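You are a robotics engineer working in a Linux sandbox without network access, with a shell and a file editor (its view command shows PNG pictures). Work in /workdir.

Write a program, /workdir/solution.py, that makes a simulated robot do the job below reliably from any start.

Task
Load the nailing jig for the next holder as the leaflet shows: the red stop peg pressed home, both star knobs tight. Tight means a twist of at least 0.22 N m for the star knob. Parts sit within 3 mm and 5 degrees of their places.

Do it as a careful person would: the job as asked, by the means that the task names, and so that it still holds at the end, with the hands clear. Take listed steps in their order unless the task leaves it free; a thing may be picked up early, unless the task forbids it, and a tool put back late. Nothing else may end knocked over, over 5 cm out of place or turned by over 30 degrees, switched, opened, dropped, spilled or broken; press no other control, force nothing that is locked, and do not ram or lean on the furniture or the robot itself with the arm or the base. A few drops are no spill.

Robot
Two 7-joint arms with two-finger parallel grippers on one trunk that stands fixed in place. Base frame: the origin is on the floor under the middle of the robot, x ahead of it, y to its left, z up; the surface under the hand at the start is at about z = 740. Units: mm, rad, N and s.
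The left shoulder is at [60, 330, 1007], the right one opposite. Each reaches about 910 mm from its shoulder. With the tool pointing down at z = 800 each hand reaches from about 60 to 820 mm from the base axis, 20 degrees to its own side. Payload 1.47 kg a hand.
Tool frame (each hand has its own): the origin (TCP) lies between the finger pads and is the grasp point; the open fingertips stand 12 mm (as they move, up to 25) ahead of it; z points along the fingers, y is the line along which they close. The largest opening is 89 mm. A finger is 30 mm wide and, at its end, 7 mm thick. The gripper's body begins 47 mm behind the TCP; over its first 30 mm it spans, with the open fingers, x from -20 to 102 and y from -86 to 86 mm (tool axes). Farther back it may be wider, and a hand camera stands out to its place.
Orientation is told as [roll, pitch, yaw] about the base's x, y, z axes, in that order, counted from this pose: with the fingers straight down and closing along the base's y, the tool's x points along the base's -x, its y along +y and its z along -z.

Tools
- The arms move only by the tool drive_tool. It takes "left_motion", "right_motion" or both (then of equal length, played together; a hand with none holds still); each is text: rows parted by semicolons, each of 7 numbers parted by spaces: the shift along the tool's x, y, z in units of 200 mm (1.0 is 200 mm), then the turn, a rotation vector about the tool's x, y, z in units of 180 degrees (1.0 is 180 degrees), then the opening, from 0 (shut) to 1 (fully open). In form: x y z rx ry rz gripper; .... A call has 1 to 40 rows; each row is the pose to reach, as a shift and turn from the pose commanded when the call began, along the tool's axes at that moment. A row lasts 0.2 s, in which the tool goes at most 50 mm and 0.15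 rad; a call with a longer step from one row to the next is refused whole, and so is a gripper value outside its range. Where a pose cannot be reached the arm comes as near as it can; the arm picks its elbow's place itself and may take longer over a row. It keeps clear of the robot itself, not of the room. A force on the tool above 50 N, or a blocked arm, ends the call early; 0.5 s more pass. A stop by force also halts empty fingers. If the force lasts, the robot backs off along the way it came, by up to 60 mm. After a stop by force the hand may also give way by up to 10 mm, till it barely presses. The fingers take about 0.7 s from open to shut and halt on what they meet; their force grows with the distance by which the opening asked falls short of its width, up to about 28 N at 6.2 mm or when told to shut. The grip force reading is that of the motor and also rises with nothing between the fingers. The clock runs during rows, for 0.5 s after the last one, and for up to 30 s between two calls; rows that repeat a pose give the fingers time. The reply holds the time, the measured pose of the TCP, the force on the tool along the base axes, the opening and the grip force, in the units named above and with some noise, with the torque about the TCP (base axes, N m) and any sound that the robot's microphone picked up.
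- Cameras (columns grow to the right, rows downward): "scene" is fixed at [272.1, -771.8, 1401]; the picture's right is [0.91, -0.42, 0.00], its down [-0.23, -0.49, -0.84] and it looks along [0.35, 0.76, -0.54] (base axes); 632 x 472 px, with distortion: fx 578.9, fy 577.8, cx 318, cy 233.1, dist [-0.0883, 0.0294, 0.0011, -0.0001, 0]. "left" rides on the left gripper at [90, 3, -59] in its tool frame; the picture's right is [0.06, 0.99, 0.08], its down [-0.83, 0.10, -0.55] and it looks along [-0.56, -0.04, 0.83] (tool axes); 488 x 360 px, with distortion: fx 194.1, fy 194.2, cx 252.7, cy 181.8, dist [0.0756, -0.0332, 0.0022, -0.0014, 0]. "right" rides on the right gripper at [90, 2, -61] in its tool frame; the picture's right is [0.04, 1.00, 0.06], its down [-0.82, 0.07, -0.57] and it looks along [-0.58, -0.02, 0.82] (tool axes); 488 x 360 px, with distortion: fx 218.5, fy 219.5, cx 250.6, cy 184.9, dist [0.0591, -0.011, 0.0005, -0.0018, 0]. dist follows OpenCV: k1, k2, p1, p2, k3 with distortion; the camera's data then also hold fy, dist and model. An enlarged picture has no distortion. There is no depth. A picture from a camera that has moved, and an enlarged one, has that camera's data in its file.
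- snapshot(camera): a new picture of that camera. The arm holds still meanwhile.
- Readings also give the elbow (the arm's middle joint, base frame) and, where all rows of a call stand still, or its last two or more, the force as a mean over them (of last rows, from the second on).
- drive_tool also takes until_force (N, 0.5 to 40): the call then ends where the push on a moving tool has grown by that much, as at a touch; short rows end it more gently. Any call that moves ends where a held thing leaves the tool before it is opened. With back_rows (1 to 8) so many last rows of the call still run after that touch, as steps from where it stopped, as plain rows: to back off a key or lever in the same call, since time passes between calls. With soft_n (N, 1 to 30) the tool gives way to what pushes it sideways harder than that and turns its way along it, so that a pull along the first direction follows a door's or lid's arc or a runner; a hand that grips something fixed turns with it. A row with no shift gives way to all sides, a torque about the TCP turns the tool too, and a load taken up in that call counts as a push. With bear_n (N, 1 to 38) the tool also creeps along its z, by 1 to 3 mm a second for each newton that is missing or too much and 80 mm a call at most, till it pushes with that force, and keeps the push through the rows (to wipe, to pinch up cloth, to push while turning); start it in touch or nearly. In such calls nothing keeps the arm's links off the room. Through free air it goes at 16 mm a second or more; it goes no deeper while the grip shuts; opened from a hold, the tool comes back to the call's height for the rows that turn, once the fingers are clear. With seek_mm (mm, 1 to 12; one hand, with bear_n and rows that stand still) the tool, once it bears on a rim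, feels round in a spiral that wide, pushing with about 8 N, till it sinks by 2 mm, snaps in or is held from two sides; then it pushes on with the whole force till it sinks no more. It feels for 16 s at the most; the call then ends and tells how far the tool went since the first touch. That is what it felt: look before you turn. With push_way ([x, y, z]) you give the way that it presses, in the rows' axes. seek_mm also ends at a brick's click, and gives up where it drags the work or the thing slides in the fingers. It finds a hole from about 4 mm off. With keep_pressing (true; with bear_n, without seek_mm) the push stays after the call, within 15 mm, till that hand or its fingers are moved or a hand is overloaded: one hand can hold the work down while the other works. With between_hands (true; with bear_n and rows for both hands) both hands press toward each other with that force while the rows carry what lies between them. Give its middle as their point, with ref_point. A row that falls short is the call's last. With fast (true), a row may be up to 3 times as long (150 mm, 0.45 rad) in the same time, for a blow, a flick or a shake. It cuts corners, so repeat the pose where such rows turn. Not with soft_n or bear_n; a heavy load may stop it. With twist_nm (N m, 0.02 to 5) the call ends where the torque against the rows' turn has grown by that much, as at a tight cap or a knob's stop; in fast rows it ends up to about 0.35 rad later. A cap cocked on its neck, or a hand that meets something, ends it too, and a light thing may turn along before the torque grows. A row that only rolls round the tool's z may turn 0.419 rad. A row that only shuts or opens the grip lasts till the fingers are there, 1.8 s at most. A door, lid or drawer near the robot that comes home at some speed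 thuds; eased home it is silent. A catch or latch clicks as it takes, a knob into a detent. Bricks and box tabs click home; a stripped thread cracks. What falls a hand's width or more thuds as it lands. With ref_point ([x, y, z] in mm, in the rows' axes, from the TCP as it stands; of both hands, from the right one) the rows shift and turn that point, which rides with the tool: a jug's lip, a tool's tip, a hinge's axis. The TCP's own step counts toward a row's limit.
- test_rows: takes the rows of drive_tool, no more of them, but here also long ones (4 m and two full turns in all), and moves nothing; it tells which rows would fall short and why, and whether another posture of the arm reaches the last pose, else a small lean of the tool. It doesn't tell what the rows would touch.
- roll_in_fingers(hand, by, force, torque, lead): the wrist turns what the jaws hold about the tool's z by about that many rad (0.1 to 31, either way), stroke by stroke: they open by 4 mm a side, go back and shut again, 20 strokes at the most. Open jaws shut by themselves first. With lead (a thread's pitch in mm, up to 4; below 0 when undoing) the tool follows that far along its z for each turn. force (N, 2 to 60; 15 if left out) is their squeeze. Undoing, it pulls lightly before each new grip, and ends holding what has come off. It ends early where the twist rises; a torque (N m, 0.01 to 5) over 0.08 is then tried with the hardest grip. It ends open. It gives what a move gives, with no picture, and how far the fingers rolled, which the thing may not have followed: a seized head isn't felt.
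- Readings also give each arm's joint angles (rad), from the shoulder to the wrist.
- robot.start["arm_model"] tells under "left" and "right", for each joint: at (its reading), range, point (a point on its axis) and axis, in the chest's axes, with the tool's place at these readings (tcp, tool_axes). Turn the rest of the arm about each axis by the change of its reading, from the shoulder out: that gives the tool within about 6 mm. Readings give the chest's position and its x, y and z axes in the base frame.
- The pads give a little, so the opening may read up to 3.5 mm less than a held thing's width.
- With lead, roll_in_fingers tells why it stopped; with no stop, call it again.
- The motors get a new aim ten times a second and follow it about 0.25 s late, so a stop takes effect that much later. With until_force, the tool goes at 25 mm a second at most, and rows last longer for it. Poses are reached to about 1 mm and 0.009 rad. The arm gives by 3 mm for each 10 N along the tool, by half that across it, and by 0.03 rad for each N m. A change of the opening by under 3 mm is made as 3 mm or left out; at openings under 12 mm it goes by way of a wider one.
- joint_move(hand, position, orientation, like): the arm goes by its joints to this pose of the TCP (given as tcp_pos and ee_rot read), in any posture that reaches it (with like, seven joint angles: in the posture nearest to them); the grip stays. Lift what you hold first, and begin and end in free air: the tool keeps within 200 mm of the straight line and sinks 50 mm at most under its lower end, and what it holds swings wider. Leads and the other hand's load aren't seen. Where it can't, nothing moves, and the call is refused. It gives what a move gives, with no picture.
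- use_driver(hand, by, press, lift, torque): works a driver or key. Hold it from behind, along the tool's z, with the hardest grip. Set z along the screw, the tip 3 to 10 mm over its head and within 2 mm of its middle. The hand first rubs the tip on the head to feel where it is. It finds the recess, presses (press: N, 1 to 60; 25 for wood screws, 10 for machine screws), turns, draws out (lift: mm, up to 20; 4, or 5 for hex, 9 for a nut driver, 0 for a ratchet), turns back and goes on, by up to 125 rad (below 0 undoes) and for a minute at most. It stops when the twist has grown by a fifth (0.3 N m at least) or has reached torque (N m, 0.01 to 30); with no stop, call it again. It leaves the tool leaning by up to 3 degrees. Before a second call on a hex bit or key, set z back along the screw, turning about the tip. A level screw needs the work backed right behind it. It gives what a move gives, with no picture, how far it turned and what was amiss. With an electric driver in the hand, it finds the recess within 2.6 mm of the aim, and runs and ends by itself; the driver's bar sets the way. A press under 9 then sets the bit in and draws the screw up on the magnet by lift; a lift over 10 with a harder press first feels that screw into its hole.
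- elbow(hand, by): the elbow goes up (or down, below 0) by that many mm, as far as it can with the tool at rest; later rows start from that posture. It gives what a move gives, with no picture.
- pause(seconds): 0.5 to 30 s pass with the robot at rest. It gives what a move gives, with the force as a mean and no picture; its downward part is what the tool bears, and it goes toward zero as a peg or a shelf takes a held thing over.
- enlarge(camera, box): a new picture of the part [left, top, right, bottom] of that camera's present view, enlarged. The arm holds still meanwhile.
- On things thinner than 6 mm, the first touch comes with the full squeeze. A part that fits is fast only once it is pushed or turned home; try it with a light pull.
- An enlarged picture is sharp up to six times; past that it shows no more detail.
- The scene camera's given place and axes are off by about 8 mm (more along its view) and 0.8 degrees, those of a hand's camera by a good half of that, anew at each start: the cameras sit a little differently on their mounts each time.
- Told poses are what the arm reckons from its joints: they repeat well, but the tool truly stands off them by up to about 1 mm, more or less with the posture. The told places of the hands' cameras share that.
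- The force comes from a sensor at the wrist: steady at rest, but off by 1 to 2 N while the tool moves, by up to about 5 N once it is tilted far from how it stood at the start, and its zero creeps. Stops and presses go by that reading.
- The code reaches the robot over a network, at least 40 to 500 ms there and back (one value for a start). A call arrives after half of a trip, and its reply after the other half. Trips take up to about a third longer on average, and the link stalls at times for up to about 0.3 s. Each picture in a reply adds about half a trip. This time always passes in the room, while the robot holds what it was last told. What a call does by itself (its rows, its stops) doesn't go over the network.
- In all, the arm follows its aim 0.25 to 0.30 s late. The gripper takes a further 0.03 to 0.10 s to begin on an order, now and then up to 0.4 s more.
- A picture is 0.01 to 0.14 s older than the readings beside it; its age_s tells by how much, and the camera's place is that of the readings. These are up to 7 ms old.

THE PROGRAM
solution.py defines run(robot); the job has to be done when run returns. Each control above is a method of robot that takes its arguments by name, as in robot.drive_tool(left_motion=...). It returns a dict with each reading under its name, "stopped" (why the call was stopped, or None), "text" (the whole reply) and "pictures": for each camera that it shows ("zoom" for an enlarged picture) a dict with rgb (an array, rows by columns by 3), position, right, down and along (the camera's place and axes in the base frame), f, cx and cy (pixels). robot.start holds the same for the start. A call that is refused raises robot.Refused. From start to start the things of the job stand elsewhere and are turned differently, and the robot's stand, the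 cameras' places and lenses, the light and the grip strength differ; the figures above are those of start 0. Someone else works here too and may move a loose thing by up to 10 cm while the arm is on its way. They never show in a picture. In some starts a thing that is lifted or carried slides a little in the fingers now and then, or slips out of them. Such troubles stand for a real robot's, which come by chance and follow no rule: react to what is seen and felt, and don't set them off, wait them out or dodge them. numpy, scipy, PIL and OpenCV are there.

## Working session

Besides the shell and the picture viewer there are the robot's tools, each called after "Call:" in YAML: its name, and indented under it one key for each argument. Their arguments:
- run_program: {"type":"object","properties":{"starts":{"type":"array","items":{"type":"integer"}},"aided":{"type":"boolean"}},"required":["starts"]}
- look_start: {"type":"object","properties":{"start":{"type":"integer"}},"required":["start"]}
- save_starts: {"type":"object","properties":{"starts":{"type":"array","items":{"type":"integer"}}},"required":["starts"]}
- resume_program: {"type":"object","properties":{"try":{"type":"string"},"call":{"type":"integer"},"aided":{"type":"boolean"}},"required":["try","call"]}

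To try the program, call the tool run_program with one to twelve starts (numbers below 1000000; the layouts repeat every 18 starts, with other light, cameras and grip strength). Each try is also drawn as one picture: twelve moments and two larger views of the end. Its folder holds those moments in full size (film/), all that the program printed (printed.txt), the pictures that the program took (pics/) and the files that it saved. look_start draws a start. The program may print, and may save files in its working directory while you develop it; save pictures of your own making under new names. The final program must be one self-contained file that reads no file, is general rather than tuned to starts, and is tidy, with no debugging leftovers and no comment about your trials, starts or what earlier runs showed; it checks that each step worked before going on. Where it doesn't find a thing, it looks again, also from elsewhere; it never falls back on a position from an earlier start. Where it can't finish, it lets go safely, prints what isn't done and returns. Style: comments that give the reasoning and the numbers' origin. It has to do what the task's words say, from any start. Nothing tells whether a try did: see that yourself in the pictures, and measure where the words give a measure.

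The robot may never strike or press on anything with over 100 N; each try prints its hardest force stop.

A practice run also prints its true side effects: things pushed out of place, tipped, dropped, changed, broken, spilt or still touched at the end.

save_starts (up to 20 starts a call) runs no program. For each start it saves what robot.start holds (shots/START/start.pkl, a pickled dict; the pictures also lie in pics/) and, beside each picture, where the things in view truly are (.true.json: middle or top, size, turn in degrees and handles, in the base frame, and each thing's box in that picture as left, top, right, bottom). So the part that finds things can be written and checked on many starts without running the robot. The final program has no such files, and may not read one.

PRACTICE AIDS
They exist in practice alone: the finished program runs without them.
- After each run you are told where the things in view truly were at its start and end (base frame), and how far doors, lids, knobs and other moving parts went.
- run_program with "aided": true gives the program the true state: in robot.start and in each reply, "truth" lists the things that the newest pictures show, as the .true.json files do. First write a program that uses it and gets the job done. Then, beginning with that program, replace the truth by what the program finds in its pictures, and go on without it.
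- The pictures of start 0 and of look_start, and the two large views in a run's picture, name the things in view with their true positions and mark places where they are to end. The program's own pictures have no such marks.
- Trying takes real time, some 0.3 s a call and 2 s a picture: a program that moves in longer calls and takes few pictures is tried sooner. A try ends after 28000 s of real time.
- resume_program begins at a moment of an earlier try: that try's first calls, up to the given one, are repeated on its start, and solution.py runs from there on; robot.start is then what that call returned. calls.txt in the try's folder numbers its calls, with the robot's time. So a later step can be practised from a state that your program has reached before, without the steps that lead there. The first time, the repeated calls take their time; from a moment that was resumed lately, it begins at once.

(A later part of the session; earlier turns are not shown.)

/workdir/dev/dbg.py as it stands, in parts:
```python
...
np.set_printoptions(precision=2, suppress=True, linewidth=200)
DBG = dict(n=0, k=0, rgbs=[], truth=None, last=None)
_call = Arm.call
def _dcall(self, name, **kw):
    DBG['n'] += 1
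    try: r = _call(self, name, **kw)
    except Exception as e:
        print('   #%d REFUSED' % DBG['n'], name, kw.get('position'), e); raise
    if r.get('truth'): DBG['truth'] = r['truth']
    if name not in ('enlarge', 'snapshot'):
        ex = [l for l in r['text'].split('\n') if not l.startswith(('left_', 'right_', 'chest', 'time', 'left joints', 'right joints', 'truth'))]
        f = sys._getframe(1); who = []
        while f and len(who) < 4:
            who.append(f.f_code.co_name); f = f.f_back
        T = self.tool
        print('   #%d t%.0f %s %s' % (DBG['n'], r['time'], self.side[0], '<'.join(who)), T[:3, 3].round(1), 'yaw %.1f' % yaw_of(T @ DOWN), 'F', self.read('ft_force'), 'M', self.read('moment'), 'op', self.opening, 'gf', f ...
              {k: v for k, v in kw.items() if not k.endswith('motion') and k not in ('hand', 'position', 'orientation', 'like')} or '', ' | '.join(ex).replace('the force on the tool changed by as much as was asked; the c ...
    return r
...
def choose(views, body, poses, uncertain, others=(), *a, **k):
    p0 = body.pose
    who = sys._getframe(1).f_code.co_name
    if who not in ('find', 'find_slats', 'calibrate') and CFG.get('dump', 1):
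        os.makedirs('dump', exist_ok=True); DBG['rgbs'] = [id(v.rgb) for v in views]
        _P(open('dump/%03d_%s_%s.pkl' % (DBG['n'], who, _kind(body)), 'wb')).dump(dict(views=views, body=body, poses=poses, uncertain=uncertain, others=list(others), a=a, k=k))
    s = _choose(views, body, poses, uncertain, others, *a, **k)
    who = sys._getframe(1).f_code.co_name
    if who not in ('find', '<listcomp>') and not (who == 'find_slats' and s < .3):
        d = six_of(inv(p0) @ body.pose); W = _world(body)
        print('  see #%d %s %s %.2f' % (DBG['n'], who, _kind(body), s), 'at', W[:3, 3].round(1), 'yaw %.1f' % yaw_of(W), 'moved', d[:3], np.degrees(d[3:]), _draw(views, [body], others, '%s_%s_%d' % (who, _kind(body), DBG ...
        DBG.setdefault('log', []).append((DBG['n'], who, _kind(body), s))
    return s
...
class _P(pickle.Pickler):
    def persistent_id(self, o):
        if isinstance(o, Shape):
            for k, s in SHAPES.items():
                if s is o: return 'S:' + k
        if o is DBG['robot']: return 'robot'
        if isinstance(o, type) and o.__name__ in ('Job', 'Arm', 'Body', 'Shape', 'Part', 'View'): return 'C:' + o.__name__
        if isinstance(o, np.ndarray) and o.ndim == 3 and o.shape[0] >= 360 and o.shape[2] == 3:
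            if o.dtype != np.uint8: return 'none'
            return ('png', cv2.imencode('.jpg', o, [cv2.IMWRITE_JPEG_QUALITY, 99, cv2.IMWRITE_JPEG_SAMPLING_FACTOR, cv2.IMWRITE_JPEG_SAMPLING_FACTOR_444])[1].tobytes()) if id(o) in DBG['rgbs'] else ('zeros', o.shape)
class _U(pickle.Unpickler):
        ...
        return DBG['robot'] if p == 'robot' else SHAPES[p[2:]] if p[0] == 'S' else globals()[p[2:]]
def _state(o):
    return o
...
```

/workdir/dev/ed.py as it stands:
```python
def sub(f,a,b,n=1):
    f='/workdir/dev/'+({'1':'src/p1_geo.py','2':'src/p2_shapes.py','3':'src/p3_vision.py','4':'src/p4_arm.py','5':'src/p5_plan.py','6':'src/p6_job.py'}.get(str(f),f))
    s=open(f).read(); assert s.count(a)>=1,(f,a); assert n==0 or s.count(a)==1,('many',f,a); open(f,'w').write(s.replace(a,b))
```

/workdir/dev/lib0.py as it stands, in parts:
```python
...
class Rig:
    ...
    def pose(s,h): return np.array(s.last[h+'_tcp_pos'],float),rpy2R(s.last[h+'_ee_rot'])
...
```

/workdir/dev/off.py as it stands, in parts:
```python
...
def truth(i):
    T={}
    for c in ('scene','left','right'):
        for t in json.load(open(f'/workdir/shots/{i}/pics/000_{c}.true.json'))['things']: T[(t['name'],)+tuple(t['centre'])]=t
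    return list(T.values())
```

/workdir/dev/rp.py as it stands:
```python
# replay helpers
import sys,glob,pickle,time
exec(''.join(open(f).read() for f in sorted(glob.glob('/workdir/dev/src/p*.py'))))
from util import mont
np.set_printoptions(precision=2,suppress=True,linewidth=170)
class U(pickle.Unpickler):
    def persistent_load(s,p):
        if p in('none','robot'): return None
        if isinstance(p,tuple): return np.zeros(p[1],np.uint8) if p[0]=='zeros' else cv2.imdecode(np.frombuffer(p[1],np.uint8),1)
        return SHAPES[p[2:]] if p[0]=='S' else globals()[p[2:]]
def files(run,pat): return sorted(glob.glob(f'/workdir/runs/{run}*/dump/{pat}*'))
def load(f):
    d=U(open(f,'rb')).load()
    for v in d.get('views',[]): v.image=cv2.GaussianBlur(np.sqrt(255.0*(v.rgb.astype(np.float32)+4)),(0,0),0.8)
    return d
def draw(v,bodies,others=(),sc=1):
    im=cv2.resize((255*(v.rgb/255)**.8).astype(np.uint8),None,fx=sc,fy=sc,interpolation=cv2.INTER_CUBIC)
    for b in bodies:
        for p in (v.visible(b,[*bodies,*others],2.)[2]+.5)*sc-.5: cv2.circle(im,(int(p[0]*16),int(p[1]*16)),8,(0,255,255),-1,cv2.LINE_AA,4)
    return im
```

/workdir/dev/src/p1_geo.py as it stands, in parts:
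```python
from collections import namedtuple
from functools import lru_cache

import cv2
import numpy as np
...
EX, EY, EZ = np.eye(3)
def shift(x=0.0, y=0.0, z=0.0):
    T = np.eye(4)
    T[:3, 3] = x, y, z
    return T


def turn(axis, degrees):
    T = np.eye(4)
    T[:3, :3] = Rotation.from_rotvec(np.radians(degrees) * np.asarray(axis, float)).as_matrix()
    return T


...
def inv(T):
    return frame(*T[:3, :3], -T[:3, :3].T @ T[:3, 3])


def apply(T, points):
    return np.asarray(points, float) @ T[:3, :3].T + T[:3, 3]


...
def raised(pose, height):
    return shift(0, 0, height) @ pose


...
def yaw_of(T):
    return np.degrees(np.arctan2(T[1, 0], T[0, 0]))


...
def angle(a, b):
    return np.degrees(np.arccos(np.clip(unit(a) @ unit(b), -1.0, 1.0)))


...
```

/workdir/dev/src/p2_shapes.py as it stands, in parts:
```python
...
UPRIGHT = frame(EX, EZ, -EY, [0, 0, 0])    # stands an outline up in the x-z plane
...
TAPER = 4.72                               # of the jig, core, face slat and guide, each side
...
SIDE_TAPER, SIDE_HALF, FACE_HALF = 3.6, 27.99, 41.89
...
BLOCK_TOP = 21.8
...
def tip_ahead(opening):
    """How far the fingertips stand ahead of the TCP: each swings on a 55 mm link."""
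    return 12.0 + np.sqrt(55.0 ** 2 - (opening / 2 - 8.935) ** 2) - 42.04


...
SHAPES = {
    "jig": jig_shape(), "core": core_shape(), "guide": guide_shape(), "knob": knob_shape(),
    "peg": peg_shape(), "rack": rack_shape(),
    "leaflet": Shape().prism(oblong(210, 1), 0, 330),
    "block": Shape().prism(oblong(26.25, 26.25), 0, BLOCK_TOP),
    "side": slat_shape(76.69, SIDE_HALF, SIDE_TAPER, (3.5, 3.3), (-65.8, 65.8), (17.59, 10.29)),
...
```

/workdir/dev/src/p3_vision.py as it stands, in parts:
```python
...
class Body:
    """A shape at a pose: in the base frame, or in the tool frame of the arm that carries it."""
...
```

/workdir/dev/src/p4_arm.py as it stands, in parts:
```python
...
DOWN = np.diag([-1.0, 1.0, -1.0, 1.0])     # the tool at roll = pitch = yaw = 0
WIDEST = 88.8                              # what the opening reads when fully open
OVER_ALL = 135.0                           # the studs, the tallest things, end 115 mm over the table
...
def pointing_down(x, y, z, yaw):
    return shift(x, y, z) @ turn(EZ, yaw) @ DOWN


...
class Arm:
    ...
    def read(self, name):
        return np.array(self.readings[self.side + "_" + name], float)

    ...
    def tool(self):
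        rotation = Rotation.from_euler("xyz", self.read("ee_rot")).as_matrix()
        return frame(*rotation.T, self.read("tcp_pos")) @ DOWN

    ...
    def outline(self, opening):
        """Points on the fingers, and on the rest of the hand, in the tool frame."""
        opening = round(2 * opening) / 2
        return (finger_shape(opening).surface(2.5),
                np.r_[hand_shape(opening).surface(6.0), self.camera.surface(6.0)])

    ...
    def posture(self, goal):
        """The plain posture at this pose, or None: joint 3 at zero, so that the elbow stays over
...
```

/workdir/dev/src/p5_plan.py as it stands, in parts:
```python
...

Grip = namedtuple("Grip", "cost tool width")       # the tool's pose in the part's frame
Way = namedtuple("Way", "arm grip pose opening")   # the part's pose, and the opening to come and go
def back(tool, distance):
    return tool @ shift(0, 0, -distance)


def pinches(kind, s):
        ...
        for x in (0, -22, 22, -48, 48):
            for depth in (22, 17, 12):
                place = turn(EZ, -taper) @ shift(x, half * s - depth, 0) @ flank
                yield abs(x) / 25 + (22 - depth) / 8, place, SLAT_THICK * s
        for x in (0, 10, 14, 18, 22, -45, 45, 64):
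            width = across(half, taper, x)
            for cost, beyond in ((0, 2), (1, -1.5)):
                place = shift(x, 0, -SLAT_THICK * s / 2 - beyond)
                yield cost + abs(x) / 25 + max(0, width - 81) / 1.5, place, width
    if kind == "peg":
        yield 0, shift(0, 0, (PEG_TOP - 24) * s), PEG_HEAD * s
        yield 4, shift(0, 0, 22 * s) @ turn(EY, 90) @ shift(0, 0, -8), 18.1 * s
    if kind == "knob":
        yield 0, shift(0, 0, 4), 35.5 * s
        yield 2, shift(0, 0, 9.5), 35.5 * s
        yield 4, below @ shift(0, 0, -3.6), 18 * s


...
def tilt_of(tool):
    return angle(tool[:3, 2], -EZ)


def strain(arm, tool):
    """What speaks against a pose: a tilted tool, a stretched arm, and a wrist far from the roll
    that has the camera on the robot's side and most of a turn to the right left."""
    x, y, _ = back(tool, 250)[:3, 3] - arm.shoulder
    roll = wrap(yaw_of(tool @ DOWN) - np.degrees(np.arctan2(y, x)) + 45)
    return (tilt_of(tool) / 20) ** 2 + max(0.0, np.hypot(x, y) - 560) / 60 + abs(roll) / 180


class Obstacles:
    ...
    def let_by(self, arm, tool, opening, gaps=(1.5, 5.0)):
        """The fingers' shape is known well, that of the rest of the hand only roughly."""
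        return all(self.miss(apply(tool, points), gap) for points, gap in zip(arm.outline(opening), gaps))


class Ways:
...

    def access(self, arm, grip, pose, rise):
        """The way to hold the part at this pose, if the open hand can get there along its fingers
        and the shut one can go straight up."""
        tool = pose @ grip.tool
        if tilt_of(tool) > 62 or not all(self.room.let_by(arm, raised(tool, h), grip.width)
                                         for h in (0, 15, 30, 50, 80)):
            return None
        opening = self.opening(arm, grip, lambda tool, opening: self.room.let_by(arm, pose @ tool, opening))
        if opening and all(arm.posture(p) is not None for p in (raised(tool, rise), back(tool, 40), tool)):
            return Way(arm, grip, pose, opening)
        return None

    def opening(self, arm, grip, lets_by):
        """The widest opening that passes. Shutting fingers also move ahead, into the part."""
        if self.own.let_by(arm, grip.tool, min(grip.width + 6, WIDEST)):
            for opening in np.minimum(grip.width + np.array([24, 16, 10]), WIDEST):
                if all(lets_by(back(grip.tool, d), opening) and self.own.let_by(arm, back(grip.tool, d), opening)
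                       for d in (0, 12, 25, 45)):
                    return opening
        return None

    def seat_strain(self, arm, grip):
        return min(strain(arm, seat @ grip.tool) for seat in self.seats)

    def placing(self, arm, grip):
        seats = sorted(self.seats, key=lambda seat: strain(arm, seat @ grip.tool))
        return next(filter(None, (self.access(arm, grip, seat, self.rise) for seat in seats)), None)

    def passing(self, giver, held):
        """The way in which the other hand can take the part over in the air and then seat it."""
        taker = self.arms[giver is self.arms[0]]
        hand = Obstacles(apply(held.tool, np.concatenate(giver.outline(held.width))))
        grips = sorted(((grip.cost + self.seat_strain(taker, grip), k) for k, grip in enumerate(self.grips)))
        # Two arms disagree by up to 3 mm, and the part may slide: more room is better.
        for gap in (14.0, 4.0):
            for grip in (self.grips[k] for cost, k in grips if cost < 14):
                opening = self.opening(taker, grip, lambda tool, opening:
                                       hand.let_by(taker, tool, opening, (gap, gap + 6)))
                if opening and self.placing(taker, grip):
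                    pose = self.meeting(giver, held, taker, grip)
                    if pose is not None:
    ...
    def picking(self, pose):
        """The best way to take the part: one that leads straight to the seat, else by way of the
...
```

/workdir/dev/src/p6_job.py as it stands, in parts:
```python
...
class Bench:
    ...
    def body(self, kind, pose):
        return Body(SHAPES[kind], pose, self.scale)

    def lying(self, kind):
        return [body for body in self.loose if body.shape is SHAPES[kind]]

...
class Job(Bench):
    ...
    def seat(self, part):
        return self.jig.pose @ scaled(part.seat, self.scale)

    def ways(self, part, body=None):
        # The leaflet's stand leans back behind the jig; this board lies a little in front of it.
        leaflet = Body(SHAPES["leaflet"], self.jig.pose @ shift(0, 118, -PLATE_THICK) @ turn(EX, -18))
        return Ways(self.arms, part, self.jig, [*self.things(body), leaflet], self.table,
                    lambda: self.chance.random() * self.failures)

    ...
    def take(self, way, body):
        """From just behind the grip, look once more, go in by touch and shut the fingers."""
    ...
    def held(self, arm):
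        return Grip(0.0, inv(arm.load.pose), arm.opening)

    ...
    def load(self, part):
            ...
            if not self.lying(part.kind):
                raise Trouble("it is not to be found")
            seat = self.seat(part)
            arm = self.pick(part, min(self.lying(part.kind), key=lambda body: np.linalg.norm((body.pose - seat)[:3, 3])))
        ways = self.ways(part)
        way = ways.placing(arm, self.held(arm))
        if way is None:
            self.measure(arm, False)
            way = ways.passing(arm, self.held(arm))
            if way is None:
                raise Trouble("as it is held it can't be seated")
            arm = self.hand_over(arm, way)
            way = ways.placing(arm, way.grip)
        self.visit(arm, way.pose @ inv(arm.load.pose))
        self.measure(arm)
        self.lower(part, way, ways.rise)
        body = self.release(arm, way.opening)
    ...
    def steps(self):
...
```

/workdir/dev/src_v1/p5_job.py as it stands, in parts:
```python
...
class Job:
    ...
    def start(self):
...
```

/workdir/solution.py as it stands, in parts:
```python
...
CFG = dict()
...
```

```bash
cd /workdir/dev; python - <<'E'
s=open('dbg.py').read()
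s=s.replace("DBG = dict(n=0, k=0, rgbs=[], truth=None, last=None)","""DBG = dict(n=0, k=0, rgbs=[], truth=None, last=None, ev=[])
_print = print
_LOG = open('log.txt', 'w')
def print(*a, **k):
    k['file'] = _LOG; _print(*a, **k); _LOG.flush()
    who = sys._getframe(1).f_code.co_name
    if who in ('attempt', 'run', 'give_up') and not str(a[0]).startswith('=='): DBG['ev'].append('#%d %s' % (DBG['n'], ' '.join(map(str, a))[:110]))""")
s=s.replace("""        T = self.tool
""","""        T = self.tool
        if 'left the tool' in r['text']: DBG['ev'].append('#%d SLIP at %s' % (DBG['n'], T[:3, 3].round()))
""")
s=s.replace("'yaw %.1f' % yaw_of(T @ DOWN), 'F'","'yaw %.1f tilt %.1f' % (yaw_of(T @ DOWN), tilt_of(T)), 'F'")
s=s.replace("if who not in ('find', 'find_slats', 'calibrate') and","if who not in ('find_resting', 'find_racked', 'calibrate', 'scour') and")
s=s.replace("if who not in ('find', '<listcomp>') and not (who == 'find_slats' and s < .3):","if who not in ('find_resting', '<listcomp>') and not (who in ('find_racked', 'scour') and s < .3):")
s=s.replace("('Job', 'Arm', 'Body', 'Shape', 'Part', 'View')","('Job', 'Arm', 'Body', 'Shape', 'Part', 'View', 'Bench')")
a=s.index('def _state(o)')
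s=s[:a]+'''_attempt = Job.attempt
class _Stop(Exception): pass
def _dattempt(self, name, step):
    k = [n for n, _ in self.steps()].index(name)
    print('== step', k, name, 'call', DBG['n'], 'cpu %.0f' % time.process_time())
    try: _P(open('ck%d_%d.pkl' % (k, DBG['n']), 'wb')).dump((k, DBG['n'], self))
    except Exception as e: print('no checkpoint', e)
    if k >= CFG.get('until', 99): raise _Stop
    DBG['step'] = k
    return _attempt(self, name, step)
Job.attempt = _dattempt
_examine = Job.examine
def _dexamine(self, arm, part, body):
    r = _examine(self, arm, part, body)
    print('  EXAMINE', part.name, '%.2f' % r[0], r[1], '%.1f' % r[2])
    DBG.setdefault('ex', []).append('%s %.2f/%.1f/%.1f' % (part.name[:6], r[0], np.linalg.norm(r[1]), r[2]))
    return r
Job.examine = _dexamine
def _logway(name):
    f = getattr(Ways, name)
    def g(self, *a):
        t = time.process_time(); w = f(self, *a)
        if sys._getframe(1).f_code.co_name not in ('picking', 'passing'):
            print('  WAY', name, w and (w.arm.side, 'cost %.1f' % w.grip.cost, 'w %.1f op %.1f' % (w.grip.width, w.opening), 'tips', apply(w.grip.tool, [0, 0, tip_ahead(w.grip.width)]).round(1), 'tilt %.0f yaw %.0f' % (tilt_of(w.pose @ w.grip.tool), yaw_of(w.pose @ w.grip.tool @ DOWN))), 'cpu %.1f' % (time.process_time() - t))
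        return w
    setattr(Ways, name, g)
for _n in ('picking', 'placing', 'passing'): _logway(_n)
exec(CFG.get('extra', ''))
def run(robot):
    DBG['robot'] = robot
    if CFG.get('resume'):
        first, DBG['n'], job = _U(open(CFG['resume'], 'rb')).load()
        job.left.readings.update(robot.start)
    else:
        job = Job(robot)
    DBG['job'] = job
    try: (globals().get('_instead') or Job.run)(job)
    except _Stop: pass
    except Exception:
        DBG['ev'].append('CRASH ' + traceback.format_exc()[-600:]); print(traceback.format_exc())
    try: _P(open('ckE_%d.pkl' % DBG['n'], 'wb')).dump((99, DBG['n'], job))
    except Exception as e: print('no checkpoint', e)
    _print('steps', len(job.done), 'calls', DBG['n'], 'cpu %.0f' % time.process_time(), '|', ' | '.join(DBG['ev']))
    print('== SUMMARY steps', len(job.done), ' | '.join(DBG['ev']), '||', '; '.join(DBG.get('ex', [])))
'''
open('dbg.py','w').write(s)
E
cat > plan_test.py <<'E'
# offline planner test on the 18 layouts
from rp import *
import json
from off import truth
class FR:
    class Refused(Exception): pass
    def __init__(s,st): s.start=st
    def snapshot(s,camera): return s.start
JIG={4:(676,-67,-92),6:(674,39,-88)}
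for i in map(int,sys.argv[1:]):
    st=pickle.load(open(f'/workdir/shots/{i}/start.pkl','rb')); job=Job(FR(st)); T=truth(i)
    core=[t for t in T if 'core' in t['name']][0]; s=core['size'][0]/121; tab=core['foot_top_z'][0]
    x,y,yaw=JIG.get(i,(678,-20,-90)); job.jig=Body(SHAPES['jig'],shift(x,y,tab+18.3*s)@turn(EZ,yaw),s)
    for t in T:
        k={'tapered core':'core','nail guide':'guide','star knob':'knob','stop peg':'peg','peg block':'block','side slat':'side','face slat':'face'}.get(t['name'])
        if not k: continue
        c=t['centre']
        if k in('side','face'):
            half,taper=(SIDE_HALF,SIDE_TAPER) if k=='side' else (FACE_HALF,TAPER)
            P=shift(c[0],c[1],tab+(8+half)*s)@turn(EZ,t['yaw'])@turn(EY,taper)@UPRIGHT
        else: P=shift(c[0],c[1],tab+BLOCK_TOP*s*(k=='peg'))@turn(EZ,t['yaw'])
        if not any(np.linalg.norm((b.pose-P)[:3,3])<5 for b in job.lying(k)): job.loose.append(job.body(k,P))
    def show(w): return w and '%s c%.1f op%.0f/%.0f tips%s tilt%.0f yaw%.0f'%(w.arm.side[0],w.grip.cost,w.opening,w.grip.width,apply(w.grip.tool,[0,0,tip_ahead(w.grip.width)]).round(0),tilt_of(w.pose@w.grip.tool),yaw_of(w.pose@w.grip.tool@DOWN))
    print('start',i,'s %.3f'%s)
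    for p in PARTS:
        t=time.time(); seat=job.seat(p)
        b=min(job.lying(p.kind),key=lambda b:np.linalg.norm((b.pose-seat)[:3,3]))
        W=job.ways(p,b); w=W.picking(b.pose); out=[show(w)]
        if w:
            q=W.placing(w.arm,w.grip)
            if not q:
                h=W.passing(w.arm,w.grip); out.append('PASS '+str(show(h))+(' giver tilt %.0f z %.0f'%(tilt_of(h.pose@w.grip.tool),h.pose[2,3]) if h else '')); q=h and W.placing(h.arm,h.grip)
            out.append(q and show(q).split('] ')[1]+' op%.0f'%q.opening)
        print('  ',p.name[:6],*out,'%.1fs'%(time.time()-t),sep=' | ')
        job.loose.remove(b); b.pose=inv(job.jig.pose)@seat; job.seated[p.name]=b
E
python plan_test.py 4 6 0
```

```text
start 4 s 0.983
   | core | r c0.7 op45/21 tips[ 0.  0. 43.] tilt0 yaw-135 | tilt0 yaw-92 op45 | 0.3s
   | far si | l c0.0 op31/7 tips[0. 6. 0.] tilt3 yaw-96 | PASS r c0.6 op31/7 tips[  1. -11.   0.] tilt83 yaw90 giver tilt 90 z 989 | tilt10 yaw-97 op31 | 22.6s
   | near s | l c0.6 op17/7 tips[ 1. 11.  0.] tilt3 yaw-96 | tilt10 yaw-87 op31 | 0.3s
   | face s | l c0.0 op31/7 tips[ 2. 19.  0.] tilt1 yaw-96 | PASS r c3.6 op89/74 tips[64.  0. -2.] tilt48 yaw-11 giver tilt 45 z 934 | tilt20 yaw-92 op89 | 5.6s
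   | stop p | r c0.0 op63/39 tips[ 0.  0. 59.] tilt10 yaw21 | tilt10 yaw-2 op63 | 0.3s
   | nail g | r c0.7 op42/18 tips[0. 0. 9.] tilt0 yaw-115 | tilt0 yaw-92 op42 | 0.2s
   | left k | r c0.0 op59/35 tips[0. 0. 4.] tilt0 yaw6 | tilt0 yaw-32 op59 | 0.2s
   | right  | r c0.0 op59/35 tips[0. 0. 4.] tilt0 yaw-31 | tilt0 yaw-32 op59 | 0.2s
start 6 s 0.942
   | core | r c0.7 op44/20 tips[ 0.  0. 41.] tilt10 yaw-98 | tilt10 yaw-88 op44 | 0.3s
   | far si | l c1.2 op23/7 tips[ 1. 14.  0.] tilt3 yaw-79 | tilt10 yaw-93 op31 | 0.6s
   | near s | l c0.0 op31/7 tips[0. 4. 0.] tilt3 yaw-79 | tilt10 yaw-83 op23 | 0.2s
   | face s | l c0.0 op31/7 tips[ 1. 17.  0.] tilt1 yaw-79 | PASS r c3.6 op89/71 tips[64.  0. -2.] tilt46 yaw-7 giver tilt 45 z 912 | tilt10 yaw-88 op89 | 5.9s
   | stop p | l c0.0 op61/37 tips[ 0.  0. 57.] tilt10 yaw-70 | tilt10 yaw2 op61 | 0.3s
   | nail g | r c1.2 op41/17 tips[ 0.  0. 12.] tilt10 yaw-70 | tilt10 yaw-88 op41 | 0.4s
   | left k | None | 0.2s
   | right  | r c0.0 op57/33 tips[0. 0. 4.] tilt0 yaw12 | tilt0 yaw-28 op57 | 0.2s
start 0 s 1.000
   | core | r c0.7 op46/22 tips[ 0.  0. 44.] tilt0 yaw-83 | tilt0 yaw-90 op46 | 0.2s
   | far si | l c0.6 op24/8 tips[ 1. 11.  0.] tilt7 yaw-78 | PASS r c0.0 op32/8 tips[ 0. -6.  0.] tilt88 yaw90 giver tilt 75 z 1000 | tilt10 yaw-95 op32 | 12.7s
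   | near s | l c0.0 op32/8 tips[0. 6. 0.] tilt3 yaw-78 | tilt10 yaw-85 op32 | 0.3s
   | face s | l c0.0 op32/8 tips[ 2. 20.  0.] tilt1 yaw-78 | PASS r c3.6 op89/76 tips[64.  0. -2.] tilt50 yaw-14 giver tilt 45 z 948 | tilt30 yaw-90 op89 | 5.1s
   | stop p | r c0.0 op63/39 tips[ 0.  0. 60.] tilt10 yaw26 | tilt10 yaw0 op63 | 0.3s
   | nail g | r c0.7 op42/18 tips[ 0.  0. 10.] tilt0 yaw-99 | tilt0 yaw-90 op42 | 0.2s
   | left k | l c0.0 op60/36 tips[0. 0. 4.] tilt0 yaw-91 | tilt0 yaw-90 op60 | 0.2s
   | right  | r c0.0 op60/36 tips[0. 0. 4.] tilt0 yaw6 | tilt0 yaw-30 op60 | 0.2s
```

```bash
cd /workdir/dev; python - <<'E'
from ed import sub
sub(5,'''        yield 0, shift(0, 0, 4), 35.5 * s
        yield 2, shift(0, 0, 9.5), 35.5 * s
''','''        for yaw, width in ((0, 35.5), (-10, 37), (10, 37), (-20, 37.8), (20, 37.8), (30, 38)):
            for x, up in ((0, 4), (-5, 4), (5, 4), (0, 9.5)):
                yield abs(yaw) / 6 + abs(x) / 4 + (up - 4) / 2, turn(EZ, yaw) @ shift(x, 0, up), width * s
''')
sub(5,'''yield cost + abs(x) / 25 + max(0, width - 81) / 1.5, place, width''','''yield cost + (x / 28) ** 2 + max(0, width - 81) / 1.5, place, width''')
sub(5,'''    return (tilt_of(tool) / 20) ** 2 + max(0.0, np.hypot(x, y) - 560) / 60 + abs(roll) / 180''','''    tilt = tilt_of(tool) / 22
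    return tilt + tilt ** 2 + max(0.0, np.hypot(x, y) - 600) / 70 + abs(roll) / 180''')
s=open('src/p5_plan.py').read()
a=s.index('    def access(self'); 
s=s[:a]+'''    def access(self, arm, grip, pose, rise):
        """The way to hold the part at this pose, if the open hand can get there along its fingers
        and the shut one can go straight up."""
        tool = pose @ grip.tool
        if tilt_of(tool) > STEEPEST or not all(self.room.let_by(arm, raised(tool, h), grip.width)
                                               for h in (0, 15, 30, 50, 80)):
            return None
        opening = self.opening(arm, grip, lambda tool, opening: self.room.let_by(arm, pose @ tool, opening))
        if opening and all(arm.posture(p) is not None for p in (raised(tool, rise), back(tool, 40), tool)):
            return Way(arm, grip, pose, opening)
        return None

    def opening(self, arm, grip, lets_by):
        """The widest opening that passes. Shutting fingers also move ahead, into the part."""
        nearly_shut = min(grip.width + 6, WIDEST)
        if lets_by(grip.tool, nearly_shut) and self.own.let_by(arm, grip.tool, nearly_shut):
            for opening in np.minimum(grip.width + np.array([24, 16, 10]), WIDEST):
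                if all(lets_by(tool, opening) and self.own.let_by(arm, tool, opening)
                       for tool in (back(grip.tool, d) for d in (0, 12, 25, 45))):
                    return opening
        return None

    def seat_cost(self, arm, grip):
        return min((strain(arm, seat @ grip.tool) for seat in self.seats
                    if tilt_of(seat @ grip.tool) < STEEPEST), default=np.inf)

    def placing(self, arm, grip):
        seats = sorted(self.seats, key=lambda seat: strain(arm, seat @ grip.tool))
        return next(filter(None, (self.access(arm, grip, seat, self.rise) for seat in seats)), None)

    @lru_cache(maxsize=2)
    def last_grips(self, arm):
        """The best few grips with which this arm can seat the part, and what they cost."""
        costs = [(grip.cost + self.seat_cost(arm, grip), grip) for grip in self.grips]
        costs = sorted((option for option in costs if option[0] < np.inf), key=lambda option: option[0])
        return list(islice((option for option in costs if self.placing(arm, option[1])), 60))

    def passing(self, giver, held, limit=np.inf):
        """The cheapest way, below the limit, in which the other hand can take the part over in
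        the air and then seat it: (cost, way)."""
        taker = self.arms[giver is self.arms[0]]
        hand = Obstacles(apply(held.tool, np.concatenate(giver.outline(held.width))))
        # Two arms disagree by up to 3 mm, and the part may slide: a narrow gap costs extra.
        options = [(cost + extra + (angle(held.tool[:3, 2], grip.tool[:3, 2]) / 70) ** 2, gap, grip)
                   for cost, grip in self.last_grips(taker) for extra, gap in ((0, 16.0), (5, 4.0))]
        for cost, gap, grip in sorted(options, key=lambda option: option[0]):
            opening = cost < limit and self.opening(
                taker, grip, lambda tool, opening: hand.let_by(taker, tool, opening, (gap, gap + 6)))
            pose = self.meeting(giver, held, taker, grip) if opening else None
            if pose is not None:
                return cost, Way(taker, grip, pose, opening)
        return np.inf, None

    def meeting(self, giver, held, taker, grip):
        """A pose of the part between the arms at which each hand comes from its own side."""
        options = []
        for tilt, bearing, roll in product(range(0, 91, 15), (0, -30, 30), range(0, 360, 15)):
            giving = turn(EZ, bearing) @ turn(EX, -giver.sign * tilt) @ pointing_down(0, 0, 0, roll)
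            taking = giving @ inv(held.tool) @ grip.tool
            if taking[2, 2] < 0.05 and taking[1, 2] * taker.sign < 0.05:
                cost = tilt ** 2 + tilt_of(taking) ** 2 + (40 * taking[0, 2]) ** 2 + bearing ** 2
                options.append((cost, giving @ inv(held.tool)))
        points = np.r_[self.own.tree.data, apply(held.tool, np.concatenate(giver.outline(held.width))),
                       apply(grip.tool, np.concatenate(taker.outline(WIDEST)))]
        for _, pose in sorted(options, key=lambda option: option[0])[:25]:
            pose[:3, 3] = 540.0, 0.0, 0.0
            pose = raised(pose, self.table + OVER_ALL - apply(pose, points)[:, 2].min())
            if all(arm.posture(back(pose @ tool, d)) is not None
                   for arm, tool in ((giver, held.tool), (taker, grip.tool)) for d in (0, 110)):
                return pose
        return None

    def picking(self, pose):
        """The best way to take the part: one that leads straight to the seat, else by way of the
        other hand, else any, so that it can be laid down where it is easier to take."""
        options = sorted(((grip.cost + strain(arm, pose @ grip.tool), arm, grip) for arm in self.arms
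                          for grip in self.grips if tilt_of(pose @ grip.tool) < STEEPEST),
                         key=lambda option: option[0])
        direct = [(cost + self.seat_cost(arm, grip), arm, grip) for cost, arm, grip in options]
        for cost, arm, grip in sorted(direct, key=lambda option: option[0]):
            way = cost < np.inf and self.access(arm, grip, pose, 40)
            if way and self.placing(arm, grip):
                return way
        best, least = None, np.inf
        ways = ((cost, self.access(arm, grip, pose, 40)) for cost, arm, grip in options)
        for cost, way in islice((option for option in ways if option[1]), 60):
            total = cost + self.passing(way.arm, way.grip, least - cost)[0]
            if best is None or total < least:
                best, least = way, total
        return best
'''
open('src/p5_plan.py','w').write(s)
sub(5,'''Grip = namedtuple(''','''STEEPEST = 62.0                            # a hand tilted further would lie on the table
Grip = namedtuple(''')
sub(1,'''from functools import lru_cache
''','''from functools import lru_cache
from itertools import islice, product
''')
sub(6,"way = ways.passing(arm, self.held(arm))","way = ways.passing(arm, self.held(arm))[1]")
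sub('plan_test.py',"h=W.passing(w.arm,w.grip);","h=W.passing(w.arm,w.grip)[1];")
sub('dbg.py',"t = time.process_time(); w = f(self, *a)","t = time.process_time(); r = f(self, *a); w = r[1] if name == 'passing' else r")
sub('dbg.py',"not in ('picking', 'passing'):","in ('pick', 'load', 'lay_down', 'set_aside', 'carry', 'seat_part'):")
sub('dbg.py',"        return w\n","        return r\n")
E
python plan_test.py 4 6 0 | cut -c1-220
```

```text
start 4 s 0.983
   | core | r c0.7 op45/21 tips[ 0.  0. 43.] tilt0 yaw-135 | tilt0 yaw-92 op45 | 0.3s
   | far si | l c1.2 op31/7 tips[ 1. 15.  0.] tilt7 yaw-96 | PASS r c0.0 op31/7 tips[ 0. -6.  0.] tilt88 yaw90 giver tilt 75 z 1000 | tilt10 yaw-97 op23 | 41.2s
   | near s | l c0.6 op17/7 tips[ 1. 11.  0.] tilt3 yaw-96 | tilt10 yaw-87 op31 | 0.3s
   | face s | l c0.9 op31/7 tips[-20.  21.   0.] tilt11 yaw-96 | PASS r c1.7 op89/81 tips[22.  0. -2.] tilt60 yaw-8 giver tilt 30 z 924 | tilt0 yaw-92 op89 | 7.4s
   | stop p | r c0.0 op63/39 tips[ 0.  0. 59.] tilt0 yaw-9 | tilt0 yaw-2 op63 | 0.4s
   | nail g | r c0.7 op42/18 tips[0. 0. 9.] tilt0 yaw-115 | tilt0 yaw-92 op42 | 0.2s
   | left k | r c0.0 op59/35 tips[0. 0. 4.] tilt0 yaw6 | tilt0 yaw-32 op59 | 0.3s
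   | right  | r c0.0 op59/35 tips[0. 0. 4.] tilt0 yaw-31 | tilt0 yaw-32 op59 | 0.4s
start 6 s 0.942
   | core | l c0.7 op44/20 tips[ 0.  0. 41.] tilt0 yaw-98 | tilt0 yaw-88 op44 | 0.3s
   | far si | l c1.5 op17/7 tips[-21.  11.   0.] tilt7 yaw-79 | tilt0 yaw-93 op31 | 0.7s
   | near s | l c0.0 op31/7 tips[0. 4. 0.] tilt7 yaw-79 | tilt0 yaw-83 op23 | 0.3s
   | face s | l c1.9 op31/7 tips[-46.  21.   0.] tilt1 yaw-79 | PASS r c1.1 op89/80 tips[10.  0. -2.] tilt45 yaw-4 giver tilt 45 z 905 | tilt0 yaw-88 op89 | 8.2s
   | stop p | l c0.0 op61/37 tips[ 0.  0. 57.] tilt10 yaw-70 | tilt10 yaw2 op61 | 2.5s
   | nail g | r c1.2 op41/17 tips[ 0.  0. 12.] tilt10 yaw-70 | tilt10 yaw-88 op41 | 1.0s
   | left k | l c1.7 op59/35 tips[0. 0. 4.] tilt0 yaw7 | tilt0 yaw-38 op59 | 0.4s
   | right  | r c0.0 op57/33 tips[0. 0. 4.] tilt0 yaw12 | tilt0 yaw-28 op57 | 0.3s
start 0 s 1.000
   | core | r c0.7 op46/22 tips[ 0.  0. 44.] tilt0 yaw-83 | tilt0 yaw-90 op46 | 0.3s
   | far si | l c3.2 op18/8 tips[-47.  19.   0.] tilt3 yaw-78 | PASS r c0.0 op32/8 tips[0. 6. 0.] tilt15 yaw90 giver tilt 15 z 919 | tilt20 yaw85 op24 | 35.4s
   | near s | l c0.0 op32/8 tips[0. 6. 0.] tilt7 yaw-78 | tilt0 yaw-85 op32 | 0.3s
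   | face s | l c0.9 op32/8 tips[-20.  22.   0.] tilt11 yaw-78 | PASS r c2.7 op89/83 tips[22.  0. -2.] tilt30 yaw-13 giver tilt 60 z 906 | tilt0 yaw-90 op89 | 8.5s
   | stop p | r c0.0 op63/39 tips[ 0.  0. 60.] tilt0 yaw-4 | tilt0 yaw-0 op63 | 0.5s
   | nail g | r c0.7 op42/18 tips[ 0.  0. 10.] tilt0 yaw-99 | tilt0 yaw-90 op42 | 0.3s
   | left k | l c0.0 op60/36 tips[0. 0. 4.] tilt0 yaw-91 | tilt0 yaw-90 op60 | 0.4s
   | right  | r c0.0 op60/36 tips[0. 0. 4.] tilt0 yaw6 | tilt0 yaw-30 op60 | 0.4s
```

```bash
cd /workdir/dev; ls -la . src; wc -l src/*.py; cat mk.sh; cat src/p1_geo.py
```

```text
.:
total 9700
drwxr-xr-x 4 agent agent    4096 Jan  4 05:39 .
drwxr-xr-x 8 agent agent    4096 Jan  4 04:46 ..
-rw-r--r-- 1 agent agent  513395 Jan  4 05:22 a.png
-rw-r--r-- 1 agent agent 2127636 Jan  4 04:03 b.png
-rw-r--r-- 1 agent agent    1719 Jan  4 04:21 calib.py
-rw-r--r-- 1 agent agent    7587 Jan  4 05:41 dbg.py
-rw-r--r-- 1 agent agent     974 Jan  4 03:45 e1.py
-rw-r--r-- 1 agent agent    2258 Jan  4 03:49 e2.py
-rw-r--r-- 1 agent agent    1392 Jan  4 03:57 e3.py
-rw-r--r-- 1 agent agent    1462 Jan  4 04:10 e4.py
-rw-r--r-- 1 agent agent    2080 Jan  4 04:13 e5.py
-rw-r--r-- 1 agent agent     314 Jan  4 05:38 ed.py
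-rw-r--r-- 1 agent agent    5733 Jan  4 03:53 geo.py
-rw-r--r-- 1 agent agent    6300 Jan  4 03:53 ident.py
-rw-r--r-- 1 agent agent     527 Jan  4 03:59 idfing.py
-rw-r--r-- 1 agent agent    1654 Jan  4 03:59 idfing2.py
-rw-r--r-- 1 agent agent     802 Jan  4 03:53 idjig.py
-rw-r--r-- 1 agent agent    2063 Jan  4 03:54 idjig2.py
-rw-r--r-- 1 agent agent    3138 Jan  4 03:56 idparts.py
-rw-r--r-- 1 agent agent    1632 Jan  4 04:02 idslat.py
-rw-r--r-- 1 agent agent    3576 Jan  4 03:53 jig0.pkl
-rw-r--r-- 1 agent agent    6002 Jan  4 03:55 jig1.pkl
-rw-r--r-- 1 agent agent    8309 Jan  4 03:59 jig2.pkl
-rw-r--r-- 1 agent agent    1656 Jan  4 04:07 kin.py
-rw-r--r-- 1 agent agent    4462 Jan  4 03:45 lib0.py
-rwxr-xr-x 1 agent agent     278 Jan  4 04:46 mk.sh
-rw-r--r-- 1 agent agent     312 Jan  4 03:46 mont.py
-rw-r--r-- 1 agent agent    1291 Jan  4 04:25 off.py
-rw-r--r-- 1 agent agent    2170 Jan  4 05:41 plan_test.py
-rw-r--r-- 1 agent agent    1071 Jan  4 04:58 rp.py
-rw-r--r-- 1 agent agent     892 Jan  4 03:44 sheet.py
-rw-r--r-- 1 agent agent 2352301 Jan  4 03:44 sheet0.png
-rw-r--r-- 1 agent agent 2509041 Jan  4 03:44 sheet1.png
-rw-r--r-- 1 agent agent 2250260 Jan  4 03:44 sheet2.png
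drwxr-xr-x 2 agent agent    4096 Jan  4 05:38 src
drwxr-xr-x 2 agent agent    4096 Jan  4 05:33 src_v1
-rw-r--r-- 1 agent agent     647 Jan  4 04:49 st.py
-rw-r--r-- 1 agent agent     571 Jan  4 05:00 t.py
-rw-r--r-- 1 agent agent    1953 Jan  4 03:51 util.py

src:
total 96
drwxr-xr-x 2 agent agent  4096 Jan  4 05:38 .
drwxr-xr-x 4 agent agent  4096 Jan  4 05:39 ..
-rw-r--r-- 1 agent agent  7127 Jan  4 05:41 p1_geo.py
-rw-r--r-- 1 agent agent  7538 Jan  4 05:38 p2_shapes.py
-rw-r--r-- 1 agent agent 17338 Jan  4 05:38 p3_vision.py
-rw-r--r-- 1 agent agent  9516 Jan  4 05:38 p4_arm.py
-rw-r--r-- 1 agent agent 12747 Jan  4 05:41 p5_plan.py
-rw-r--r-- 1 agent agent 23614 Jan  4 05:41 p6_job.py
  188 src/p1_geo.py
  159 src/p2_shapes.py
  325 src/p3_vision.py
  182 src/p4_arm.py
  230 src/p5_plan.py
  485 src/p6_job.py
 1569 total
#!/bin/bash
# mk.sh [python dict for the dev wrapper | final]
cd /workdir/dev
if [ "$1" = final ]; then cat src/p*.py > ../solution.py
else (cat src/p*.py; echo; echo "CFG = dict($1)"; cat dbg.py) > ../solution.py; fi
python -m py_compile ../solution.py && wc -l ../solution.py
from collections import namedtuple
from functools import lru_cache
from itertools import islice, product

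import cv2
import numpy as np
from scipy.spatial import cKDTree
from scipy.spatial.transform import Rotation

# --------------------------------------------------------------------------
# Poses: 4 x 4 matrices, mm and degrees
# --------------------------------------------------------------------------
EX, EY, EZ = np.eye(3)


def shift(x=0.0, y=0.0, z=0.0):
    T = np.eye(4)
    T[:3, 3] = x, y, z
    return T


def turn(axis, degrees):
    T = np.eye(4)
    T[:3, :3] = Rotation.from_rotvec(np.radians(degrees) * np.asarray(axis, float)).as_matrix()
    return T


def frame(x, y, z, origin):
    T = np.eye(4)
    T[:3] = np.c_[x, y, z, origin]
    return T


def inv(T):
    return frame(*T[:3, :3], -T[:3, :3].T @ T[:3, 3])


def apply(T, points):
    return np.asarray(points, float) @ T[:3, :3].T + T[:3, 3]


def scaled(pose, scale):
    return frame(*pose[:3, :3].T, pose[:3, 3] * scale)


def raised(pose, height):
    return shift(0, 0, height) @ pose


def unit(v):
    return v / np.maximum(np.linalg.norm(v, axis=-1, keepdims=True), 1e-12)


def step_of(six):
    """The pose of a shift (mm) and a rotation vector (rad)."""
    return frame(*Rotation.from_rotvec(six[3:6]).as_matrix().T, six[:3])


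def six_of(T):
    return np.r_[T[:3, 3], Rotation.from_matrix(T[:3, :3]).as_rotvec()]


def yaw_of(T):
    return np.degrees(np.arctan2(T[1, 0], T[0, 0]))


def wrap(degrees):
    return (degrees + 180.0) % 360.0 - 180.0


def angle(a, b):
    return np.degrees(np.arccos(np.clip(unit(a) @ unit(b), -1.0, 1.0)))


# --------------------------------------------------------------------------
# Shapes: the edges that a camera may see, and the faces that may hide them
# --------------------------------------------------------------------------
class Shape:
    def __init__(self):
        self.edges = []       # start, end and the normals of the two faces that meet there
        self.smooth = []      # the edges of a rounded surface show only as its outline
        self.faces = []       # triangles
        self.cache = {}

    def loft(self, rings, place=np.eye(4), smooth=(), round_rings=(), caps=True):
        """A solid through rings of equally many points, each anticlockwise seen from the next.

        smooth is True or lists the corners that are rounded off; round_rings does so for rings.
        """
        rings = apply(place, rings)
        count = rings.shape[1]
        after = np.roll(rings, -1, axis=1)
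        sides = unit(np.cross(after[1:] - rings[:-1], rings[1:] - after[:-1]))
        ends = unit(np.cross(rings, after).sum(1))
        normals = np.concatenate([[np.tile(-ends[0], (count, 1))], sides,
                                  [np.tile(ends[-1], (count, 1))]])
        for k in range(len(rings)):
            self.edges += list(np.stack([rings[k], after[k], normals[k], normals[k + 1]], 1))
            self.smooth += [k in round_rings] * count
        for k in range(len(rings) - 1):
            self.edges += list(np.stack([rings[k], rings[k + 1], sides[k],
                                         np.roll(sides[k], 1, axis=0)], 1))
            self.smooth += [smooth is True or i in smooth for i in range(count)]
        # A third of a round thing's facets is enough to tell what it hides.
        rings = rings[:, ::3] if smooth is True else rings
        after = np.roll(rings, -1, axis=1)
        for k in range(len(rings) - 1):
            self.faces += list(np.stack([rings[k], after[k], after[k + 1]], 1))
            self.faces += list(np.stack([rings[k], after[k + 1], rings[k + 1]], 1))
        if caps:
            for a, b in ((after[0], rings[0]), (rings[-1], after[-1])):
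                self.faces += list(np.stack([np.tile(a.mean(0), (len(a), 1)), a, b], 1))
        return self

    def prism(self, outline, low, high, place=np.eye(4), **style):
        return self.loft([level(outline, low), level(outline, high)], place, **style)

    def lathe(self, profile, place=np.eye(4), **style):
        """A turned solid from (radius, height) pairs."""
        return self.loft([level(circle(r), z) for r, z in profile], place, smooth=True, **style)

    def mark(self, outline, place):
        """An outline on a flat face: the mouth of a hole, the head of a screw."""
        ring = apply(place, level(outline, 0.0))
        normal = np.tile(place[:3, 2], (len(ring), 1))
        self.edges += list(np.stack([ring, np.roll(ring, -1, axis=0), normal, normal], 1))
        self.smooth += [False] * len(ring)
        return self

    def samples(self, spacing):
        """Points along the edges, evenly spaced: (edge, point, direction)."""
        if spacing not in self.cache:
            edges = np.array(self.edges)
            span = edges[:, 1] - edges[:, 0]
            length = np.linalg.norm(span, axis=1)
            ends = np.cumsum(length)
            at = np.arange(spacing / 2, ends[-1], spacing)
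            index = np.searchsorted(ends, at)
            share = 1 - (ends[index] - at) / length[index]
            self.cache[spacing] = dict(
                index=index, share=share, point=edges[index, 0] + share[:, None] * span[index],
                along=unit(span[index]), normals=edges[index, 2:],
                smooth=np.array(self.smooth)[index])
        return self.cache[spacing]

    def surface(self, spacing):
        """Points about spacing apart, all over the faces and along the edges."""
        if ("surface", spacing) not in self.cache:
            origin, a, b = self.triangles().transpose(1, 0, 2)
            a, b = a - origin, b - origin
            areas = np.cumsum(np.linalg.norm(np.cross(a, b), axis=1)) / (2 * spacing ** 2)
            count = np.arange(int(areas[-1]))
            face = np.searchsorted(areas, count + 0.5)
            u, v = np.outer([0.754878, 0.569840], count) % 1     # the R2 sequence spreads evenly
            u, v = np.where(u + v > 1, [1 - u, 1 - v], [u, v])[..., None]
            edges = self.samples(spacing)
            self.cache["surface", spacing] = np.r_[origin[face] + u * a[face] + v * b[face],
                                                   edges["point"][~edges["smooth"]]]
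        return self.cache["surface", spacing]

    def corners(self):
        """Those of the box around the shape."""
        ends = np.array(self.edges)[:, 0]
        return np.stack(np.meshgrid(*np.c_[ends.min(0), ends.max(0)]), -1).reshape(-1, 3)

    def triangles(self):
        if "faces" not in self.cache:
            self.cache["faces"] = np.array(self.faces)
        return self.cache["faces"]


def level(outline, z):
    return np.c_[np.asarray(outline, float), np.full(len(outline), z)]


def circle(radius, count=36):
    a = np.arange(count) * 2 * np.pi / count
    return radius * np.c_[np.cos(a), np.sin(a)]


def oblong(x, y):
    return np.array([(-x, -y), (x, -y), (x, y), (-x, y)], float)


def mirrored(half):
    """The outline whose half at y < 0 is given, in the order of rising x."""
    half = np.asarray(half, float)
    return np.r_[half, half[::-1] * (1, -1)]
```

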